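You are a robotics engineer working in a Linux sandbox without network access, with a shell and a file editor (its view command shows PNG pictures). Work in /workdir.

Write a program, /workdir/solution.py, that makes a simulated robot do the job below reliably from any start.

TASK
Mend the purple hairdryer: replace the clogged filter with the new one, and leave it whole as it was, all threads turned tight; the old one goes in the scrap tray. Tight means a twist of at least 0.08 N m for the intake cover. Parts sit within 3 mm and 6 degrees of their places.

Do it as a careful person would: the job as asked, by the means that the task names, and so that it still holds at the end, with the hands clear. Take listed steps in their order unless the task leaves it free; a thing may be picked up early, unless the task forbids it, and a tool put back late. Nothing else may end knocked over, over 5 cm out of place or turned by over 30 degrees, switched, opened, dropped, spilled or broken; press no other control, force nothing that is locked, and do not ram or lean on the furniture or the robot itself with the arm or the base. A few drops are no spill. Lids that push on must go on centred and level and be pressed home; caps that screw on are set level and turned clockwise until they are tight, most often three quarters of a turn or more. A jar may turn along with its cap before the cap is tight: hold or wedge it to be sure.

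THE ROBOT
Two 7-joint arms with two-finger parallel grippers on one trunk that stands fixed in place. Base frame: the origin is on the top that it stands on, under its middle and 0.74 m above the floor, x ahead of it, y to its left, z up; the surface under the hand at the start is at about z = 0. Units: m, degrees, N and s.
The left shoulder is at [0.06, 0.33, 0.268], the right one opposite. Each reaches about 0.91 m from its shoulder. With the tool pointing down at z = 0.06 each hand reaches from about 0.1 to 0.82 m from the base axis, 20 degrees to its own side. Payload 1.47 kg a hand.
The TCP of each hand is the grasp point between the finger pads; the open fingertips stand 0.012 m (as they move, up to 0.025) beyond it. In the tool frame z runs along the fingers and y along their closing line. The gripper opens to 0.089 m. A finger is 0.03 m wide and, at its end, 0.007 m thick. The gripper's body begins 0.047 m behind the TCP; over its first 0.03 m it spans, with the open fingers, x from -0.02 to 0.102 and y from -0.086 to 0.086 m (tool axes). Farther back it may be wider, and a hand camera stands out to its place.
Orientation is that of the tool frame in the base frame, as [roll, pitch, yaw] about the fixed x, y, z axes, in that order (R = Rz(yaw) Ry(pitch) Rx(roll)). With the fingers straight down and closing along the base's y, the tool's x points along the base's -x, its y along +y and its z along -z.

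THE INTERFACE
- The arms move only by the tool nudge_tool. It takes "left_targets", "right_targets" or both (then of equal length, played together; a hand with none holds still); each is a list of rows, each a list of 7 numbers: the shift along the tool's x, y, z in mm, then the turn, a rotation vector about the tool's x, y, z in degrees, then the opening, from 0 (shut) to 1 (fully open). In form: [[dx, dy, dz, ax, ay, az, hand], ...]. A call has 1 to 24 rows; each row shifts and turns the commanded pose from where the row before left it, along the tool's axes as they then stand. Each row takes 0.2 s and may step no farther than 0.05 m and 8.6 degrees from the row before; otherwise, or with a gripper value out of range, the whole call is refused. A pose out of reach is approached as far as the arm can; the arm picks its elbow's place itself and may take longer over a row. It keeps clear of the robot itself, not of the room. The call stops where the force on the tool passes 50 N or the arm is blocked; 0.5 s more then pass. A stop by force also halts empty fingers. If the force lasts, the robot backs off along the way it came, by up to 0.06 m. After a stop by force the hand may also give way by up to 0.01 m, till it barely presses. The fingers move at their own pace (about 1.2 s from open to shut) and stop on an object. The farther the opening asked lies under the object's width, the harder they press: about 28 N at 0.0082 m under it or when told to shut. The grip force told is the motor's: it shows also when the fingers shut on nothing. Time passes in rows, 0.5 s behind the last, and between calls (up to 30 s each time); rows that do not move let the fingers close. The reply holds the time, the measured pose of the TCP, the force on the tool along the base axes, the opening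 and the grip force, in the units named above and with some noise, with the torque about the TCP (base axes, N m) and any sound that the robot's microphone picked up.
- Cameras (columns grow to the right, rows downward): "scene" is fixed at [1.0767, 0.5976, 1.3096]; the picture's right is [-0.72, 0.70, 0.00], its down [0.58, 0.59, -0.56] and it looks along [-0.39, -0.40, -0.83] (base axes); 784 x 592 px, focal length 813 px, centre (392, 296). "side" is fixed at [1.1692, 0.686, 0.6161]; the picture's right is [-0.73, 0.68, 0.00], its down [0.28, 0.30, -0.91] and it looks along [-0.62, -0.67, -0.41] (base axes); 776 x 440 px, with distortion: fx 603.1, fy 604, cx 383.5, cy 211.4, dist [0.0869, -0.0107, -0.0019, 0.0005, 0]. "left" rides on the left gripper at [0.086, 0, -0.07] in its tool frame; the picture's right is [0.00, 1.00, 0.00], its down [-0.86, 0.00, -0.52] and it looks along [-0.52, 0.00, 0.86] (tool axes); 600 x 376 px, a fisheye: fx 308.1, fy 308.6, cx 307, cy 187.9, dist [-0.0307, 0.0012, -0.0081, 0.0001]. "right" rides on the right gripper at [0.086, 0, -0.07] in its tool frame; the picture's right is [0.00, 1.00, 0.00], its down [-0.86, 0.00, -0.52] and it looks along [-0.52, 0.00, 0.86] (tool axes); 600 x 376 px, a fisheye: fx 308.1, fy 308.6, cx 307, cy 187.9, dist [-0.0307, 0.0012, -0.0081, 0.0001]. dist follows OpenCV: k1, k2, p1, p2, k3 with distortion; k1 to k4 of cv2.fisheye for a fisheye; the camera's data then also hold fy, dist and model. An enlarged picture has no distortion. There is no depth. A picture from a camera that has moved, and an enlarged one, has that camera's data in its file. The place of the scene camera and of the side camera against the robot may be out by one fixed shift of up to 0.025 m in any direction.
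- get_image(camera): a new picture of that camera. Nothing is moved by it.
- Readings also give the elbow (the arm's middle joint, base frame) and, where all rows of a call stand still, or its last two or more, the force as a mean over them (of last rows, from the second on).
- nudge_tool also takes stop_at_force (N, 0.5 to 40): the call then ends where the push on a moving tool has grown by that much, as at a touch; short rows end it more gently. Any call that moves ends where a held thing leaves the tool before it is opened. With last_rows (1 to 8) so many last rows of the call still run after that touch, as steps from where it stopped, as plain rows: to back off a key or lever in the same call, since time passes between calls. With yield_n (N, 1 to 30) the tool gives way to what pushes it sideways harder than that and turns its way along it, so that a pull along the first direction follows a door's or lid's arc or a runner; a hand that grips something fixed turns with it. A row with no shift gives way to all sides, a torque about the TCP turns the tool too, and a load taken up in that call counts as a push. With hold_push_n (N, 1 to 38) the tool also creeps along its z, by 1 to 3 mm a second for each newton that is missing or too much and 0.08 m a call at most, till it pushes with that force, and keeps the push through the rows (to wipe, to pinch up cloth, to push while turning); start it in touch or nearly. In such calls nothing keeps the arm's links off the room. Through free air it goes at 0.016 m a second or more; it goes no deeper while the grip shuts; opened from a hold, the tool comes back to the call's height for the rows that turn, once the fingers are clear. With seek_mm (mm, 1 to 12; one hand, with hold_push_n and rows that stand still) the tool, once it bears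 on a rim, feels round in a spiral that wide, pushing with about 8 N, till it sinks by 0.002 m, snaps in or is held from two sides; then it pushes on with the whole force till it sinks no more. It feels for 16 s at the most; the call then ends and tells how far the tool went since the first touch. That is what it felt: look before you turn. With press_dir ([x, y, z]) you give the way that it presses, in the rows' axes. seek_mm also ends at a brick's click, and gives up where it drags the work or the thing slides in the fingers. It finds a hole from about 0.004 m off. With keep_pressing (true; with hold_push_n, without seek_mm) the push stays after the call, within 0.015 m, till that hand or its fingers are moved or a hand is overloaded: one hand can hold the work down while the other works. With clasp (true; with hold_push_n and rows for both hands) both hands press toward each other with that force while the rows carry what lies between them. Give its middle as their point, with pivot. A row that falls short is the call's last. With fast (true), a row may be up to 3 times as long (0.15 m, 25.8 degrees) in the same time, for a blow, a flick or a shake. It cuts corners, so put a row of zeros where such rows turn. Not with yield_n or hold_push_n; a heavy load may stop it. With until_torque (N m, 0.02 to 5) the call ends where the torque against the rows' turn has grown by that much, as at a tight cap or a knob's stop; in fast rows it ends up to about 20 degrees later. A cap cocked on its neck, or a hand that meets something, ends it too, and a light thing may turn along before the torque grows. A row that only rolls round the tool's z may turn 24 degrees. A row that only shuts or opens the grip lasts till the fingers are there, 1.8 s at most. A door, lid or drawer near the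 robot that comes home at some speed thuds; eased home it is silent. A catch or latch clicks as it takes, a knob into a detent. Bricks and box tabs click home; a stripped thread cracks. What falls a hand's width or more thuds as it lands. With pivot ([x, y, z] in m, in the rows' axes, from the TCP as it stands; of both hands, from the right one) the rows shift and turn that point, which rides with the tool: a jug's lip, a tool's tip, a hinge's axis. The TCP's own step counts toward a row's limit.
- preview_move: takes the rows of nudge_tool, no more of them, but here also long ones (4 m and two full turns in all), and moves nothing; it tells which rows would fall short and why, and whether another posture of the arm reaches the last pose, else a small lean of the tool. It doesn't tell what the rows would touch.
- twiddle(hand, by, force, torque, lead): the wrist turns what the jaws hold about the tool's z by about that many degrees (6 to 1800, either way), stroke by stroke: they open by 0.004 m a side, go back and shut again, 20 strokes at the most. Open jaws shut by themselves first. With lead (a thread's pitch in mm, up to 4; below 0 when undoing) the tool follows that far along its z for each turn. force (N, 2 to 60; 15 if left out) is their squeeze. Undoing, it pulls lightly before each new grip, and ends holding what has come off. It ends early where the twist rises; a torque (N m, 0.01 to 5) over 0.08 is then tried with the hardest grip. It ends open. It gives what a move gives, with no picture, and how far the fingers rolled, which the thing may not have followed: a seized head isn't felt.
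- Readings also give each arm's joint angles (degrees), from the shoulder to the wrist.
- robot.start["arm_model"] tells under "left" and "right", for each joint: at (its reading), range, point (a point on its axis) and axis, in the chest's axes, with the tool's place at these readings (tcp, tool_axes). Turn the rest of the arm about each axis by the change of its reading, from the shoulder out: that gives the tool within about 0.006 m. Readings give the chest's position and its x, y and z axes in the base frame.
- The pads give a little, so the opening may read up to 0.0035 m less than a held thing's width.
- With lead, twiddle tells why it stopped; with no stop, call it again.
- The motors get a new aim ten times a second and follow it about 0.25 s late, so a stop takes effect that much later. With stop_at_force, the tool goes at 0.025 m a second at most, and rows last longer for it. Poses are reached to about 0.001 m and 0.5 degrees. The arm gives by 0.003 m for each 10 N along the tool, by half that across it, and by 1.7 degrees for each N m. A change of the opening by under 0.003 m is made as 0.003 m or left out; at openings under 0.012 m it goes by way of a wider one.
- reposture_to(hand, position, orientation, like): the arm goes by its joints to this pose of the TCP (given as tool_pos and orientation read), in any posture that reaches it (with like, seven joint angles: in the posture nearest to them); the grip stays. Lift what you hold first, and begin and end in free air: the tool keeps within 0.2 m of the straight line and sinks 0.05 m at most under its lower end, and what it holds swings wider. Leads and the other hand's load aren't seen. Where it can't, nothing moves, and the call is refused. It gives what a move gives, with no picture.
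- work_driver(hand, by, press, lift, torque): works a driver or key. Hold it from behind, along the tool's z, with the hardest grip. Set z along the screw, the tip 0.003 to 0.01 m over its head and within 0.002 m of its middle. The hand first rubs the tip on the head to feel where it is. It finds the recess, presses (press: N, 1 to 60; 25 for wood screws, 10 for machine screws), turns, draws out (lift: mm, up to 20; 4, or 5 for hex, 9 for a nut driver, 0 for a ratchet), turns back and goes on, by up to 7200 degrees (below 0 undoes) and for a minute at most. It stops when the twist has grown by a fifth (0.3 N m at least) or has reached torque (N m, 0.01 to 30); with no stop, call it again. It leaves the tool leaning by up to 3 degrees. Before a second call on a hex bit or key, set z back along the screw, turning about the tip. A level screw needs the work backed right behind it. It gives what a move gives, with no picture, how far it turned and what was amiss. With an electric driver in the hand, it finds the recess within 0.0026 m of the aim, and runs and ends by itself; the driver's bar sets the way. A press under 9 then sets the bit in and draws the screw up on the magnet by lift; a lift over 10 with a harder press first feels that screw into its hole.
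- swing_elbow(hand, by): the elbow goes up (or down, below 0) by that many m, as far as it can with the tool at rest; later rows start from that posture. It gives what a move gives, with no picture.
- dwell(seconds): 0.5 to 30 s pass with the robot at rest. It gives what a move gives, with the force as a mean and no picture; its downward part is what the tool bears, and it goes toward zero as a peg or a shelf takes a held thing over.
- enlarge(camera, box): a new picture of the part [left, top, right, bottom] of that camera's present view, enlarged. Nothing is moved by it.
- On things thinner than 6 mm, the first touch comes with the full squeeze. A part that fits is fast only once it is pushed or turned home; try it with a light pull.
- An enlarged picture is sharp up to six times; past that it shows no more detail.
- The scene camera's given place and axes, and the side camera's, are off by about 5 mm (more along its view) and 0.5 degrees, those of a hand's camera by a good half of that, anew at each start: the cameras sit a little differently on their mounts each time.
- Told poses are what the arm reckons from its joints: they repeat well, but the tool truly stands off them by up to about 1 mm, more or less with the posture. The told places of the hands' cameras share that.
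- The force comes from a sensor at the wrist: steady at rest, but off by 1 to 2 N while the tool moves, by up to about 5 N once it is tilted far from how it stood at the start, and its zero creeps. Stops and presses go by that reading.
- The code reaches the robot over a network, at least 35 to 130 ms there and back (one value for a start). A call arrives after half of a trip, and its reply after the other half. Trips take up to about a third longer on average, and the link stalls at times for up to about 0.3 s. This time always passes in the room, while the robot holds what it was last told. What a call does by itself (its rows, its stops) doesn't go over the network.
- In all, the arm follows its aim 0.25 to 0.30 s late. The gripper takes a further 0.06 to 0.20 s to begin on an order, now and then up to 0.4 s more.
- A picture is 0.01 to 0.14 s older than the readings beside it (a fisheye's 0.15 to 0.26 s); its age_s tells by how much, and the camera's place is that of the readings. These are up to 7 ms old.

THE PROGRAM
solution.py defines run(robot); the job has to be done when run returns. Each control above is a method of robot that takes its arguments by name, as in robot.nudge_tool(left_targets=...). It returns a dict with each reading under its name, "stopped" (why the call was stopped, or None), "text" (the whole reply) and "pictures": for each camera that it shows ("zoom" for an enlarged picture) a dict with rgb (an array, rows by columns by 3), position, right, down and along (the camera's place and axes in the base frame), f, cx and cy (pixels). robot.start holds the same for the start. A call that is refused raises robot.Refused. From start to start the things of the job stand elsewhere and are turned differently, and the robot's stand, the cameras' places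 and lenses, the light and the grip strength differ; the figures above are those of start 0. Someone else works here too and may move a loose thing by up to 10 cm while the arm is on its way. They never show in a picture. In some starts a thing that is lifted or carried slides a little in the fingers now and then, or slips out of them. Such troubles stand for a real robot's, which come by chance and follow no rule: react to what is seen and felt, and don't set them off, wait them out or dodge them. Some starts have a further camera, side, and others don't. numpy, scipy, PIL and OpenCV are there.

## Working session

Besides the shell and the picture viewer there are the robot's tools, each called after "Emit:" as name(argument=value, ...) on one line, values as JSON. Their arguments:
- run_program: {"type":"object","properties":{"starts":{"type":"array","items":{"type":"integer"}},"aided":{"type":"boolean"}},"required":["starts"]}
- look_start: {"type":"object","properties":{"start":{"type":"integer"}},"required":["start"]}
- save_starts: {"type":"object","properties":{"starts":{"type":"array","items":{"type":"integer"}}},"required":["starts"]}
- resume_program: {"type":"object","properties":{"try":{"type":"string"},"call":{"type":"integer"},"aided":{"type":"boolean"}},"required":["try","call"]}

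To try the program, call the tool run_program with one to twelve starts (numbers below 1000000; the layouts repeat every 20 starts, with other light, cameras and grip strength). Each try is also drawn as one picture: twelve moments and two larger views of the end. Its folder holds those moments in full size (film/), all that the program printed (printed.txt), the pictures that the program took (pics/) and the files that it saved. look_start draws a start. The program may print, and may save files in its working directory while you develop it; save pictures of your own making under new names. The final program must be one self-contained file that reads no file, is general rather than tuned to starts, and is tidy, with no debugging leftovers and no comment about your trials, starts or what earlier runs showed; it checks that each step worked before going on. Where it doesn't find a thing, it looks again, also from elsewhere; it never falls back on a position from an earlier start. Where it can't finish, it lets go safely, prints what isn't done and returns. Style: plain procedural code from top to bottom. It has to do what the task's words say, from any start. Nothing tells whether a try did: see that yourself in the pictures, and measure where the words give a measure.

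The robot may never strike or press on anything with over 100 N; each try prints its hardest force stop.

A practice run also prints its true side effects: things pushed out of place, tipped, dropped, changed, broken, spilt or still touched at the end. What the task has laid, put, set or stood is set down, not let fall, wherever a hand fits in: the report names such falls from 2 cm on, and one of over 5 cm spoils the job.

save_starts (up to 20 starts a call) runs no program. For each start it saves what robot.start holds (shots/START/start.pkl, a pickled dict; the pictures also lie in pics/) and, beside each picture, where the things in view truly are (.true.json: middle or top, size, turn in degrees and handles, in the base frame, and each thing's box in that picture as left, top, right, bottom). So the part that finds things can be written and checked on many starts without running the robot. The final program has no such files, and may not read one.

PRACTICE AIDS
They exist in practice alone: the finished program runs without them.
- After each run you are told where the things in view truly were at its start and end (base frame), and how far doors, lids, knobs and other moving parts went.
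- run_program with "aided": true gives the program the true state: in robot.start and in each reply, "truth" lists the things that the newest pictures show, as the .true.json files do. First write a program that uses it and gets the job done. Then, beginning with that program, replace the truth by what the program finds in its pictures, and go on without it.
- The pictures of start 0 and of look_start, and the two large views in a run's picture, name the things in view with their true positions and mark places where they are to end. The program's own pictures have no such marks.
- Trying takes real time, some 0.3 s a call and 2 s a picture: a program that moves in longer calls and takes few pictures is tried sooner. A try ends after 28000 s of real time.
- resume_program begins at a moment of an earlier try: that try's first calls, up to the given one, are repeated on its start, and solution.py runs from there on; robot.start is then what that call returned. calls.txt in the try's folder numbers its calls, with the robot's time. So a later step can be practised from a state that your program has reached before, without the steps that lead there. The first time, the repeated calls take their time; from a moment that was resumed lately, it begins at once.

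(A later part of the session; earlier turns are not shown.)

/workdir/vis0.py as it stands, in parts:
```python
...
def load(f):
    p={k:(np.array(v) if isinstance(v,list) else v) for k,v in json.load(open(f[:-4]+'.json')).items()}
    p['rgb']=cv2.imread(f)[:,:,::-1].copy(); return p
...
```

```bash
cd /workdir && cat src/e_job.py src/z_dev.py
```

```text
# ---------------------------------------------------------------- handling parts

def fingertip(width):
    """How far the fingertips stand beyond the TCP at an opening."""
    return float(np.interp(width, (0, 0.039, 0.046, 0.057, 0.089),
                           (0.025, 0.0243, 0.0235, 0.0215, 0.012)))


def grasp_pose(part, face, yaw, axis):
    """The pose in which the fingers, along axis, take a part by the upper end of its wall."""
    depth = part.depth if face.top[2] > 0.1 else min(part.depth, part.height - 0.0015)
    tips = face.top - depth * face.axis
    corner = 0.015 * np.linalg.norm(np.cross(axis, face.axis))
    return Pose(tips + 0.5 * corner * face.axis + fingertip(part.width) * axis, yaw, axis)


def plan_grasp(cell, part, face):
    """Picks a hand and a pose for gripping a part; the hand leans only where it has to."""
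    axis = face.axis if tilt(face.axis) > 4 else UP
    face = Face(face.top, axis)
    hands = sorted(hands_for(face.top, cell.intake), key=lambda hand: not (
        hand == cell.hand and 0.22 < apart(face.top, shoulder(hand)) < 0.68))
    for angles in ((0,), (12, 24, 36)):
        for hand in hands:
            use_hand(cell, hand)
            yaws = yaws_at(cell, face.top) if angles == (0,) else [outward(hand, face.top)]
            poses = [grasp_pose(part, face, yaw, leaning) for yaw in yaws
                     for leaning in leaning_axes(cell, face.top, axis, angles)]
            pose = best_pose(cell, part, poses, part.width + 0.025)
            if pose:
                return pose
    raise Stuck(f"neither hand reaches the {part.name}")


def measure_again(cell, part, half):
    face = measure(cell, part, cell.seen[part], half)
    if not face:
        raise Setback(f"the {part.name} is no longer where it was")
    cell.seen[part] = face
    return face


def hover_over(cell, part):
    """Measures a part from close above, where its tilt shows well; returns a pose to grip it."""
    for _ in range(3):
        planned = cell.seen[part]
        pose = plan_grasp(cell, part, planned)
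        cell.opening = min(part.width + 0.025, FULL_OPENING)
        travel(cell, shifted(pose, 0.045 * pose.axis))
        if np.linalg.norm(measure_again(cell, part, 0.015).axis - planned.axis) < 0.07:
            break
    return grasp_pose(part, cell.seen[part], pose.yaw, pose.axis)


def reach_around(cell, part):
    """Brings the open fingers down on both sides of a part; returns its face in their frame."""
    pose = hover_over(cell, part)
    move(cell, shifted(pose, 0.025 * pose.axis))
    if move(cell, pose, stride=0.003, touch=4):
        raise Setback(f"the fingers met something on their way to the {part.name}")
    call(cell, "dwell", seconds=0.5)
    pose = grasp_pose(part, measure_again(cell, part, 0.008), pose.yaw, pose.axis)
    settle(cell, pose, touch=5)
    face = cell.seen[part]
    return in_tool_frame(pose, Face(face.top, face.axis if tilt(face.axis) > 4 else UP))


def check_grip(cell, part):
    if not gripping(cell) or abs(reading(cell, "gripper_width") - part.width) > 0.004:
        raise Setback(f"the fingers do not hold the {part.name}")


def in_tool_frame(pose, face):
    back = rotation(pose).inv()
    return Face(back.apply(face.top - pose.position), back.apply(face.axis))


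def in_base_frame(pose, face):
    turn = rotation(pose)
    return Face(pose.position + turn.apply(face.top), turn.apply(face.axis))


def grasp(cell, part, grip):
    """Shuts the fingers on a part that is between them, as grip tells."""
    set_opening(cell, part.width - 0.005)
    check_grip(cell, part)
    cell.held, cell.grip = part, grip


def lift(cell, part, grip):
    grasp(cell, part, grip)
    if in_dryer(cell, cell.seen[part]):
        now = tool_pose(cell)
        if move(cell, shifted(now, (part.entry + 0.003) * UP), stride=0.002, touch=4):
            move(cell, now, stride=0.002, touch=6)
            let_go(cell, part)
            raise Setback(f"the {part.name} sits so tight that the dryer would come up with it")
    back_out(cell)


def pick_up(cell, part):
    lift(cell, part, reach_around(cell, part))


def measure_held(cell, part, exact):
    """The face of the held part, in the frame of the tool.

    If it cannot be made out and need not be exact, it is taken to sit as it was gripped.
    """
    check_grip(cell, part)
    pose = tool_pose(cell)
    guess = in_base_frame(pose, cell.grip)
    face = measure(cell, part, guess, 0.012)
    if face:
        axis = face.axis if np.linalg.norm(face.axis - guess.axis) > 0.03 else guess.axis
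        cell.grip = in_tool_frame(pose, Face(face.top, axis))
    elif exact:
        put_down(cell, part)
        raise Setback(f"the {part.name} was not seen well between the fingers")
    return cell.grip


def pose_for(held, target, yaw):
    """The pose of the hand that brings the held face onto a target face."""
    turn = rotation(Pose(None, yaw, UP))
    turn = lean_to(target.axis) * lean_to(turn.apply(held.axis)).inv() * turn
    return pose_of(target.top - turn.apply(held.top), turn, yaw)


def let_go(cell, part):
    """Opens the fingers where they are, and draws the hand back."""
    set_opening(cell, part.width + 0.014)
    cell.held = None
    back_out(cell)


def lower_onto(cell, part, target, gap, depth, leans=(0,), force=3):
    """Carries the held part to gap above a target, and lowers it till it bears on something.

    Returns how far above the target that is, or None if it is still free at depth below.
    """
    exact = in_dryer(cell, target)
    held = measure_held(cell, part, exact)
    for axis in leaning_axes(cell, target.top, UP, leans):
        poses = [pose_for(held, Face(target.top, axis), yaw) for yaw in yaws_at(cell, target.top)]
        pose = best_pose(cell, part, poses, part.width + 0.014)
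        if pose:
            break
    else:
        raise Setback(f"the {cell.hand} hand does not reach the place for the {part.name}")
    cell.seen[part] = target
    travel(cell, shifted(pose, gap * UP))
    pose = pose_for(measure_held(cell, part, exact), Face(target.top, axis), pose.yaw)
    settle(cell, shifted(pose, gap * UP), touch=3)
    if not move(cell, shifted(pose, -depth * UP), stride=0.0012, touch=force):
        return None
    return tool_pose(cell).position[2] - pose.position[2]


def lower_onto_table(cell, part):
    """Lowers the held part where the table is free; returns how far above it the part bears."""
    target = Face(free_spot(cell, part) + part.height * UP, UP)
    height = lower_onto(cell, part, target, 0.026, 0.012, (0, 10))
    if height is None:
        raise Setback(f"the {part.name} did not come to rest on the table")
    return height


def put_down(cell, part):
    lower_onto_table(cell, part)
    let_go(cell, part)


def empty_hands(cell):
    """Sets down what either hand holds."""
    if cell.held:
        put_down(cell, cell.held)
    if cell.idle.held:
        park(cell)
        switch_hands(cell)
        put_down(cell, cell.held)


def holding(cell, part):
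    """Whether the working hand holds a part. Whatever else is held is set down first."""
    if cell.idle.held or cell.held is not part:
        empty_hands(cell)
    return cell.held is part


def meet(cell, part, face):
    """Holds out a part for the other hand, which grips it and becomes the working one.

    The face to be gripped is given in the tool's frame. The second hand comes level from
    its own side, with its fingers across those of the first.
    """
    side = SIDE[cell.hand]
    pose = Pose(np.zeros(3), -90 * side, np.array([0.0, side, 0.0]))
    pose = shifted(pose, MEETING_POINT - in_base_frame(pose, face).top)
    back_out(cell)
    move(cell, *route(cell, straightened(pose)[0]), straightened(pose)[1], pose)
    check_grip(cell, cell.held)
    face = in_base_frame(tool_pose(cell), face)
    switch_hands(cell)
    cell.opening = min(part.width + 0.025, FULL_OPENING)
    pose = grasp_pose(part, face, 0, face.axis)
    move(cell, *straightened(pose), shifted(pose, 0.03 * pose.axis))
    if move(cell, pose, stride=0.003, touch=5):
        raise Setback(f"the fingers met something on their way to the {part.name}")
    grasp(cell, part, in_tool_frame(tool_pose(cell), face))


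def pull_apart(cell):
    """Has the other hand draw the old filter out of the screen that is held."""
    top, axis = cell.grip
    set_opening(cell, SCREEN.width - 0.01)
    meet(cell, OLD_FILTER, Face(top - (SCREEN.seat - FAN_HUB.seat) * axis, -axis))
    now = tool_pose(cell)
    if move(cell, shifted(now, 0.02 * now.axis), stride=0.002, touch=12):
        let_go(cell, OLD_FILTER)
        raise Setback("the old filter does not come out of the screen")
    park(cell)
    switch_hands(cell)
    back_out(cell)


# ---------------------------------------------------------------- the steps of the job
# Each step looks at how things stand. It returns True if its aim is reached; otherwise it acts
# once and is called again.

def seat(cell, part):
    return Face(cell.intake + part.seat * UP, UP)


def unscrew(cell):
    """Turns the cover off its thread, and lifts it."""
    grip = reach_around(cell, COVER)
    for _ in range(3):
        reply = call(cell, "twiddle", hand=cell.hand, by=-1080, lead=-2, force=15)
        if "come off" in reply["text"]:
            lift(cell, COVER, grip)
            return
    raise Setback("the cover has not come off")


def take_off(cell, part):
    """Gets the cover or the screen off the dryer and onto the table, with nothing under it."""
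    if not holding(cell, part):
        face = locate(cell, part)
        if face.top[2] < part.height + 0.014:
            return True
        if part is COVER and in_dryer(cell, face):
            unscrew(cell)
        else:
            pick_up(cell, part)
    if lower_onto_table(cell, part) > 0.009 and part is SCREEN:
        pull_apart(cell)
    else:
        let_go(cell, part)
    return False


def scrap(cell, part):
    """Gets the old filter into the scrap tray."""
    if not holding(cell, part):
        face = locate(cell, part)
        if face.top[2] < part.height + 0.014 and apart(face.top, locate_tray(cell)) < 0.032:
            return True
        use_hand(cell, hands_for(face.top, cell.tray)[0])
        pick_up(cell, part)
    target = Face(np.array([*locate_tray(cell)[:2], 0.004 + part.height]), UP)
    if holding(cell, part):
        height = lower_onto(cell, part, target, TRAY_HEIGHT + 0.006, 0.008, (0, 8, 16))
        if height is None or height > 0.01:
            raise Setback("the old filter did not come to rest in the tray")
        let_go(cell, part)
    return False


def find_intake(cell, below, slack):
    """Notes where the open dryer stands, by its uppermost part, if that is off by over slack."""
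    guess = seat(cell, below)
    picture = close_up(cell, guess.top, 0.045)
    face = picture and fit_face(picture, below, guess, 0.02, sunk=True)[0]
    if not face or abs(face.top[2] - guess.top[2]) > 0.012:
        raise Setback(f"the {below.name} is not seen in the dryer")
    top = at_height(picture, face, guess.top[2]).top
    if apart(top, cell.intake) > slack:
        cell.intake = top - below.seat * UP


def press_home(cell, part):
    """Presses a part that has entered its seat down, harder only if it has to be."""
    for force in (15, 25, 36):
        above = feel_height(cell, seat(cell, part).top, force) - seat(cell, part).top[2]
        if above < 0.001:
            break
    if abs(above) > 0.0025:
        raise Setback(f"the {part.name} is felt {1000 * above:.0f} mm above its seat")
    cell.opening = FULL_OPENING
    move(cell, shifted(tool_pose(cell), 0.005 * UP))
    if part is NEW_FILTER:
        find_intake(cell, part, 0)


def insert(cell, part):
    """Lowers the held part into its seat; if it catches on a rim, tries a little to each side."""
    for way in [(0, 0), *circle(6)[[0, 3, 1, 4, 2, 5]]]:
        target = Face(seat(cell, part).top + 0.0012 * np.array([*way, 0]), UP)
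        height = lower_onto(cell, part, target, part.entry + 0.004, 0.002,
                            force=9 if part is NEW_FILTER else 4)
        if height is None or height < part.past:
            let_go(cell, part)
            return
        move(cell, shifted(tool_pose(cell), (part.entry + 0.004 - height) * UP), stride=0.005)
    raise Setback(f"the {part.name} keeps catching above its seat")


def sits_in_seat(cell, part):
    """Whether a part on the dryer has entered its seat; the filter and the screen go home."""
    hover_over(cell, part)
    face = cell.seen[part]
    above, slant = face.top[2] - seat(cell, part).top[2], tilt(face.axis)
    if apart(face.top, cell.intake) > 0.006:
        return False
    if part is COVER:
        return slant < 4 and above < part.past
    if slant > 15 or above > part.entry:
        return False
    if part is NEW_FILTER or slant > 4 or above > 0.002:
        press_home(cell, part)
    return True


def put_on(cell, part, below):
    """Gets a part into its seat in the dryer, on top of the part below."""
    if not holding(cell, part):
        if in_dryer(cell, locate(cell, part)) and sits_in_seat(cell, part):
            return True
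        pick_up(cell, part)
    look_down_on(cell, cell.intake)
    find_intake(cell, below, 0 if below is FAN_HUB else 0.003)
    insert(cell, part)
    return False


def screw_on(cell):
    """Gets the cover onto its thread and turns it tight; if it jams too high, off again."""
    if not put_on(cell, COVER, SCREEN):
        return False
    reach_around(cell, COVER)
    for _ in range(3):
        reply = call(cell, "twiddle", hand=cell.hand, by=1080, lead=2, force=15,
                     torque=TIGHT_TORQUE)
        if "stopped:" in reply["text"]:
            break
    let_go(cell, COVER)
    above = feel_height(cell, locate(cell, COVER).top, 2) - cell.intake[2]
    if above > 0.0015:
        unscrew(cell)
    return above <= 0.0015 and "rose to the torque asked for" in reply["text"]


def recover(cell):
    """Gets the hand clear after a setback, with the part if it still has a good hold on it."""
    if cell.held and not gripping(cell):
        cell.held = None
    if not cell.held:
        set_opening(cell, max(cell.opening, reading(cell, "gripper_width") + 0.01))
    back_out(cell)


def persist(cell, step, *arguments):
    """Repeats a step till it sees its aim reached."""
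    troubled = False
    for _ in range(12):
        try:
            if troubled:
                recover(cell)
            troubled = False
            if step(cell, *arguments):
                return
        except Setback as setback:
            print(f"  trying again: {setback}")
            troubled = True
    raise Stuck("too many attempts have failed")


def find_things(cell):
    """Parks the hands, and finds the dryer, the new filter and the tray."""
    park(cell)
    switch_hands(cell)
    park(cell)
    cell.seen[COVER] = search(cell, COVER, DRYER_HEIGHT)
    for hand in reversed(hands_for(cell.seen[COVER].top)):
        persist(cell, get_bearings, hand)
    locate(cell, NEW_FILTER)
    locate_tray(cell)
    for part in (SCREEN, OLD_FILTER):
        cell.seen[part] = seat(cell, part)
    return True


def give_up(cell):
    """Sets down what the hands hold, and takes them away."""
    for _ in range(4):
        try:
            recover(cell)
            empty_hands(cell)
            park(cell)
            return
        except (Setback, Stuck, cell.robot.Refused) as trouble:
            print(f"  while letting go: {trouble}")


def run(robot):
    cell = SimpleNamespace(
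        robot=robot, readings=dict(robot.start),
        hand="left", opening=FULL_OPENING, held=None, grip=None,
        idle=Hold(FULL_OPENING, None, None), mount_error={hand: np.zeros(6) for hand in SIDE},
        seen={}, survey=[], intake=None, handle=None, tray=None)
    steps = [("find the dryer, the new filter and the tray", find_things),
             ("unscrew the intake cover", take_off, COVER),
             ("lift off the lint screen", take_off, SCREEN),
             ("lay the clogged filter in the scrap tray", scrap, OLD_FILTER),
             ("put in the new filter", put_on, NEW_FILTER, FAN_HUB),
             ("put back the lint screen", put_on, SCREEN, NEW_FILTER),
             ("screw the intake cover on tight", screw_on)]
    for number, (name, *step) in enumerate(steps):
        try:
            persist(cell, *step)
        except (Stuck, robot.Refused) as trouble:
            print(f"Stopped, because {trouble}.")
            give_up(cell)
            print("Not done: " + "; ".join(entry[0] for entry in steps[number:]))
            return
        print(f"Done: {name}")
    park(cell)


# ---- development hooks
import pickle as _pk, time as _tm
np.set_printoptions(precision=1, suppress=True, linewidth=200)
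_T = {}; _N = [0]; _FITS = []; _NOW = [0]
class _Spy:
    def __init__(s, r): s._r = r; s.start = r.start; s.Refused = r.Refused; _note(r.start)
    def __getattr__(s, n):
        f = getattr(s._r, n)
        def g(**k):
            r = f(**k); _N[0] += 1; _note(r); _NOW[0] = r.get('time_s', _NOW[0])
            if n == 'twiddle' or (n in ('nudge_tool', 'dwell') and (r['stopped'] or 'reach' in r['text'] or 'heard' in r['text'])):
                h = k.get('hand') or ('left' if 'left_targets' in k else 'right')
                print('    #', _N[0], n, h, r[h+'_tool_pos'], 'F', r[h+'_ft_force'], 'T', r[h+'_wrist_torque'], 'w', r[h+'_gripper_width'], *([[round(q) for q in r[h+'_joint angles']]] if 'reach' in r['text'] else []), [('TOUCH' if 'as much as was asked' in l else l[:230]) for l in r['text'].split('\n') if not l.startswith(('left', 'right', 'time_s', 'chest', 'truth'))])
            if n == 'preview_move' and 'every row' not in r['text']: print('    # preview', r['text'][:150].replace('\n', ' '))
            return r
        return g
def _note(r):
    t = r.get('truth')
    if t:
        for x in (t['things'] if isinstance(t, dict) else t): _T[x['name']] = dict(x, n=_N[0])
_fit = fit_face
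def fit_face(picture, part, guess, half, sunk=False, hinge=None):
    t0 = _tm.process_time(); face, px = _fit(picture, part, guess, half, sunk, hinge)
    x = _T.get('purple hairdryer' if part is FAN_HUB else part.name); tr = None; txt = ''
    if x and x['n'] == _N[0]:
        tr = x; txt = f"T {[round(1000*v) for v in x['centre']]} tilt {x['tilt']}"
        if face and part is not FAN_HUB: txt += f" err {1000*(face.top-[*x['centre'][:2], x['foot_top_z'][1]])}"
    print('   ', _N[0], f'{_NOW[0]:.0f}s', part.name, face and f'{1000*face.top} tilt {tilt(face.axis):.1f} n {len(px)} q {SCORE[0]:.2f}', txt, f'{_tm.process_time()-t0:.1f}s')
    _FITS.append((_N[0], {k: v for k, v in picture.items() if k != 'rgb'}, part.name, tuple(guess), half, face and tuple(face), tr, dict(_T), sunk, hinge))
    return face, px
_cal = calibrate
def calibrate(cell):
    out = _cal(cell); e = cell.mount_error[cell.hand]
    print('    cal', cell.hand, 1000*out[0], 1000*e[:3], np.degrees(e[3:]), 'handle', bearing(handle_way(out[1], out[0])))
    return out
_low = lower_onto
_feel = feel_height
def feel_height(cell, top, force):
    out = _feel(cell, top, force); print('    felt', force, round(1000*out, 1), cell.intake is not None and round(1000*(out-cell.intake[2]), 1)); return out
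_settle = settle
def settle(cell, pose, touch=None):
    n = _N[0]; _settle(cell, pose, touch); print('    settled', _N[0]-n, 1000*rotation(pose).inv().apply(tool_pose(cell).position-pose.position))
_pull = pull_apart
def pull_apart(cell):
    print('    PULL APART', _N[0]); _pull(cell); print('    PULLED', _N[0])
def lower_onto(cell, part, target, *a, **k):
    out = _low(cell, part, target, *a, **k); print('    lowered', part.name, 1000*target.top, out and round(1000*out, 1)); return out
_run = run
def run(robot):
    try: _run(_Spy(robot)); print('\n' * 2500)
    finally:
        _pk.dump(_FITS, open('fits.pkl', 'wb'))
```

```bash
cd /workdir && cat e0.py refit.py cmp.py t3.py; head -5 before.txt; ls runs | tail -30
```

```text
def mkcell(robot, hand, opening, held=None, cal={}):
    start=dict(robot.dwell(seconds=0.5)); start['pictures']={}
    for cam in ('scene','side','left','right'):
        try: start['pictures'][cam]=robot.get_image(camera=cam)['pictures'][cam]
        except robot.Refused: pass
    robot.start=start
    cell = SimpleNamespace(robot=robot, readings=dict(start), hand=hand, opening=opening, held=held, grip=None, idle=Hold(FULL_OPENING,None,None),
        mount_error={h: np.r_[np.array(cal.get(h,[0]*6)[:3])/1000, np.radians(cal.get(h,[0]*6)[3:])] for h in SIDE}, seen={}, survey=[], intake=None, handle=None, tray=None)
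    return cell
def state(cell, tag, names=('lint screen','clogged filter')):
    r=call(cell,'dwell',seconds=0.5); h=cell.hand
    cell.robot.enlarge(camera=h, box=[200,120,420,340])
    print('OFF',tag, 1000*tool_pose(cell).position, r[h+'_ft_force'], r[h+'_wrist_torque'], r[h+'_gripper_width'], r[h+'_grasp_force'], *[(_T[n]['centre'],_T[n]['tilt']) if n in _T and _T[n]['n']==_N[0] else None for n in names])
_SHOTS=[]
def views_of(cell, point, tag, yaws=(-120,-30,60,135), heights=(0.27,)):
    for h in heights:
      for d in yaws:
        p=Pose(np.array([*point[:2],h]), outward(cell.hand,point)+d, UP)
        if not reachable(cell, route(cell,p)): continue
        travel(cell,p); call(cell,'dwell',seconds=0.5)
        pic=close_up(cell,np.array(point),0.065)
        if pic: _SHOTS.append((tag,dict(pic),{k:v for k,v in _T.items() if v['n']==_N[0]}))
    _pk.dump(_SHOTS,open('shots.pkl','wb'))
CAL={102:dict(left=[.8,-1.7,2.4,0,.2,.2],right=[1,-2,1.2,.4,-.2,-.1]),17:dict(right=[3.2,2.3,4.3,.2,-.4,-.2],left=[-1.6,1.4,3.4,.1,.3,.2])}
def truly(name):
    x=_T[name]; return Face(np.array([*x['centre'][:2],x['foot_top_z'][1]]),UP)
def topple(cell, part, spot, yaw=None, lean=88, z=0.075):
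    """drop the held part from a level hand"""
    way=level_way(outward(cell.hand,spot)+(yaw or 0))
    axis=unit(np.cos(np.radians(lean))*UP-np.sin(np.radians(lean))*way)
    y=bearing(way)
    p=Pose(np.array([*spot[:2],z]),y,axis)
    move(cell,*route(cell,Pose(np.array([*spot[:2],0.27]),y,UP)), p._replace(position=p.position+0.12*UP), p)
    set_opening(cell,part.width+0.02); cell.held=None; call(cell,'dwell',seconds=1.0)
    move(cell,shifted(p,0.15*UP),Pose(np.array([*spot[:2],0.27]),y,UP))
    cell.robot.get_image(camera=cell.hand); cell.robot.get_image(camera='scene'); print('OFF toppled',_T[part.name])
import os,time,sys,pickle,glob,json
exec(open('src/a_head.py').read()+open('src/b_vision.py').read())
np.set_printoptions(precision=1,suppress=True,linewidth=200)
PARTS={p.name:p for p in (COVER,SCREEN,OLD_FILTER,NEW_FILTER,FAN_HUB)}
def cases(run):
    files={}
    for f in sorted(glob.glob(f'{run}/pics/*zoom.json')):
        if 'true' in f: continue
        j=json.load(open(f)); files.setdefault((round(j['f']),round(j['cx']),round(j['cy'])),[]).append((np.array(j['position']),f))
    last=''
    for e in pickle.load(open(f'{run}/fits.pkl','rb')):
        n,p,name,guess,half,face,tr,T=e[:8]
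        k=(round(p['f']),round(p['cx']),round(p['cy']))
        ks=[q for q in files if max(abs(a-b) for a,b in zip(q,k))<=1]
        fs=sorted(f for q in ks for pos,f in files[q] if np.linalg.norm(pos-p['position'])<0.012)
        fs=[f for f in fs if f>last] or fs[-1:]
        if not fs: continue
        last=fs[0]; p=dict(p,rgb=cv2.imread(last[:-4]+'png')[:,:,::-1].copy())
        sunk=e[8] if len(e)>8 else 0.17<guess[0][2]<0.19
        p['hinge']=e[9] if len(e)>9 else p['right'] if half==0.012 else None
        yield last[:-5],p,PARTS[name],Face(*guess),half,sunk,face and Face(*face),tr,T
if __name__=='__main__':
  OUT=[]
  for run in sys.argv[2:]:
    for f,p,part,guess,half,sunk,old,tr,T in cases(run):
        if sys.argv[1] not in part.name and sys.argv[1]!='all': continue
        if os.environ.get('ONLY') and f[-8:-5] not in os.environ['ONLY']: continue
        t=time.time(); face,px=fit_face(p,part,guess,half,sunk,p['hinge']); t=time.time()-t
        txt=''
        if len(OUT)<16 and sys.argv[1]!='all':
            im=p['rgb'].copy()
            if face:
                for q in project(p,contour(p,part,'ring' if not part.collar else 'head' if sunk else 'outline',face)[0]): cv2.circle(im,(int(q[0]),int(q[1])),2,(255,0,0),-1)
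                for q in px: cv2.circle(im,(int(q[0]),int(q[1])),2,(0,255,0),-1)
            cv2.putText(im,f[5:8]+' '+f[-8:-5],(5,25),0,0.8,(255,255,0),2); OUT.append(cv2.resize(im,(400,400),interpolation=cv2.INTER_AREA))
        if face and tr and part is not FAN_HUB: txt=f"err {1000*(face.top-[*tr['centre'][:2],tr['foot_top_z'][1]])} truetilt {tr['tilt']}"
        print(f[5:8],f[-8:-5],part.name,'sunk' if sunk else '',f"d={np.linalg.norm(p['position']-guess.top):.2f}",face and f'{1000*face.top} tilt {tilt(face.axis):.1f} n {len(px)} q {SCORE[0]:.2f} sh {SCORE[1]:.2f}',txt,f'{t:.1f}s')
  if OUT:
    OUT+=[0*OUT[0]]*(-len(OUT)%4); cv2.imwrite('m.png',np.vstack([np.hstack(OUT[i:i+4]) for i in range(0,len(OUT),4)])[...,::-1])
import re,sys
A,B=[open(f).read().split('\n') for f in ('before.txt','after.txt')]
q=lambda l: float((re.search(r' q ([0-9.]+)',l) or [0,0])[1])
print(len(A),sum(map(q,A))/len(A),sum(map(q,B))/len(B))
for a,b in zip(A,B):
    if abs(q(a)-q(b))>0.06: print('-',a[:130]); print('+',b[:130])
from refit import *
S=[s for g in sys.argv[1:] for f in sorted(glob.glob(f'runs/{g}*/shots.pkl')) for s in pickle.load(open(f,'rb'))]
O=[]; rng=np.random.default_rng(0)
for tag,p,T in S:
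    part={'stack':SCREEN,'old':OLD_FILTER}.get(tag) or PARTS[tag]; x=T.get('clogged filter' if tag=='stack' else part.name)
    c=on_plane(p,np.array([p['rgb'].shape[1::-1]])/2,Face(0.025*UP,UP))[0]
    t=time.time(); SCORE[:]=0,0; face=fit_fallen(p,part,c+[*rng.uniform(-.015,.015,2),0],0.035); t=time.time()-t
    im=p['rgb'].copy(); body=fallen_body(part); txt=''
    if face:
        for q in project(p,contour(p,body,'outline',face)[0]): cv2.circle(im,(int(q[0]),int(q[1])),2,(255,0,0),-1)
        q=project(p,face.top); cv2.circle(im,(int(q[0]),int(q[1])),6,(0,255,0),-1)
        txt=f'mid {1000*middle_of(body,face)} tilt {tilt(face.axis):.0f} az {bearing(face.axis):.0f} q {SCORE[0]:.2f}'
    others=[]
    for q in (COVER,SCREEN,OLD_FILTER,NEW_FILTER):
        SCORE[:]=0,0
        if q is not part and fit_fallen(p,q,c,0.035): others.append(f'{q.name[:3]}{SCORE[0]:.2f}')
        f=fit_face(p,q,Face(np.array([*c[:2],q.height+.006]),UP),0.035)[0]
        if f: others.append(f'UP{q.name[:3]}{SCORE[0]:.2f}/z{1000*f.top[2]:.0f}/t{tilt(f.axis):.0f}')
    print(tag,txt,x and (x['centre'],x['tilt']),f'{t:.1f}s',*others)
    im=cv2.resize(im,(400,400),interpolation=cv2.INTER_AREA); cv2.putText(im,tag,(5,25),0,0.8,(255,255,0),2); O.append(im)
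O+=[0*O[0]]*(-len(O)%4); cv2.imwrite('m.png',np.vstack([np.hstack(O[i:i+4]) for i in range(0,len(O),4)])[...,::-1])
029 012 intake cover  d=0.20 [553.2  62.  187.5] tilt 0.5 n 90 q 1.00 sh 1.00 err [ 0.2 -2.  -1.5] truetilt 0 0.2s
029 016 intake cover  d=0.20 [553.4  62.  187.1] tilt 0.5 n 90 q 1.00 sh 1.00 err [ 0.4 -2.  -1.9] truetilt 0 0.2s
029 025 intake cover  d=0.13 [550.2  64.1 187.2] tilt 0.3 n 90 q 1.00 sh 1.00 err [-2.8  0.1 -1.8] truetilt 0 0.2s
029 028 intake cover  d=0.20 [551.5  61.4 187.3] tilt 0.5 n 90 q 1.00 sh 1.00 err [-1.5 -2.6 -1.7] truetilt 0 0.1s
029 032 intake cover  d=0.13 [553.9  63.  187.4] tilt 0.4 n 90 q 1.00 sh 1.00 err [ 0.9 -1.  -1.6] truetilt 0 0.1s
025_start15
026_start15
027_start15
028_start15
028_start16
028_start17
028_start18
028_start19
028_start9
029_start100
029_start101
029_start102
029_start103
029_start104
029_start105
029_start106
029_start107
029_start108
029_start109
029_start17
029_start18
030_start103
031_start103
032_start103
033_start103
034_start102
035_start17
036_start102
037_start17
038_start17
```

```bash
cd /workdir && cat mont.py; ls runs/037_start17/pics | head -40; ls runs/036_start102/pics | head; python3 - <<'E'
import json,cv2,numpy as np
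for s in (0,2):
    t=json.load(open(sorted(__import__('glob').glob(f'shots/{s}/pics/*scene.true.json'))[0]))
    for x in (t['things'] if isinstance(t,dict) else t): print(s,{k:v for k,v in x.items() if k in('name','centre','size','box','turn')})
E
```

```text
import sys
from PIL import Image, ImageDraw
out=sys.argv[1]; cols=int(sys.argv[2]); sc=float(sys.argv[3]); fs=sys.argv[4:]
ims=[Image.open(f).convert('RGB') for f in fs]
ims=[m.resize((int(m.width*sc),int(m.height*sc)),Image.LANCZOS) for m in ims]
w=max(m.width for m in ims);h=max(m.height for m in ims)
W=Image.new('RGB',(w*cols,h*((len(ims)+cols-1)//cols)))
for i,m in enumerate(ims):
    ImageDraw.Draw(m).text((3,3),'/'.join(fs[i].split('/')[-3:]),fill=(255,255,0))
    W.paste(m,((i%cols)*w,(i//cols)*h))
W.save(out)
244_scene.json
244_scene.png
245_side.json
245_side.png
246_left.json
246_left.png
247_right.json
247_right.png
251_zoom.json
251_zoom.png
255_zoom.json
255_zoom.png
259_zoom.json
259_zoom.png
264_zoom.json
264_zoom.png
156_scene.json
156_scene.png
157_side.json
157_side.png
158_left.json
158_left.png
159_right.json
159_right.png
164_zoom.json
164_zoom.png
0 {'name': 'new filter', 'centre': [0.694, 0.079, 0.021], 'size': [0.039, 0.039, 0.026], 'box': [330, 387, 353, 413]}
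0 {'name': 'intake cover', 'centre': [0.553, 0.064, 0.173], 'size': [0.057, 0.057, 0.032], 'box': [376, 282, 410, 320]}
0 {'name': 'scrap', 'size': [0.094, 0.084]}
0 {'name': 'purple hairdryer', 'centre': [0.491, 0.064, 0.093], 'size': [0.196, 0.072, 0.15], 'box': [372, 260, 459, 349]}
0 {'name': 'dryer holder', 'centre': [0.509, 0.064, 0.07], 'size': [0.19, 0.1, 0.124], 'box': [356, 277, 464, 383]}
0 {'name': 'dryer service board', 'centre': [0.584, -0.031, 0.004], 'size': [0.65, 0.34, 0.008], 'box': [154, 192, 526, 507]}
0 {'name': 'scrap tray', 'centre': [0.149, 0.096, 0.012], 'size': [0.1, 0.09, 0.024], 'box': [519, 214, 580, 263]}
2 {'name': 'new filter', 'centre': [0.476, -0.223, 0.021], 'size': [0.039, 0.039, 0.026], 'box': [296, 284, 321, 311]}
2 {'name': 'intake cover', 'centre': [0.366, -0.133, 0.173], 'size': [0.057, 0.057, 0.032], 'box': [346, 238, 386, 279]}
2 {'name': 'scrap', 'size': [0.094, 0.084]}
2 {'name': 'purple hairdryer', 'centre': [0.322, -0.09, 0.093], 'size': [0.196, 0.072, 0.15], 'box': [342, 263, 450, 349]}
2 {'name': 'dryer service board', 'centre': [0.321, -0.223, 0.004], 'size': [0.65, 0.34, 0.008], 'box': [217, 199, 610, 488]}
2 {'name': 'dryer leaflet', 'centre': [0.29, -0.572, 0.133], 'size': [0.42, 0.193, 0.265], 'box': [330, 45, 543, 267]}
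2 {'name': 'dryer holder', 'centre': [0.335, -0.102, 0.07], 'size': [0.19, 0.1, 0.124], 'box': [324, 299, 453, 408]}
```

```bash
cd /workdir && python3 - <<'E'
import cv2,numpy as np
O=[]
for f,b in (('runs/037_start17/pics/244_scene.png',(250,170,590,460)),('runs/037_start17/pics/245_side.png',(220,90,560,380)),('runs/036_start102/pics/156_scene.png',(220,170,560,460)),('runs/036_start102/pics/157_side.png',(220,60,560,350))):
    im=cv2.imread(f)[b[1]:b[3],b[0]:b[2]]; O.append(cv2.resize(im,None,fx=2,fy=2,interpolation=cv2.INTER_CUBIC))
cv2.imwrite('m.png',np.vstack([np.hstack(O[:2]),np.hstack(O[2:])]))
E
```

```text
(no output)
```

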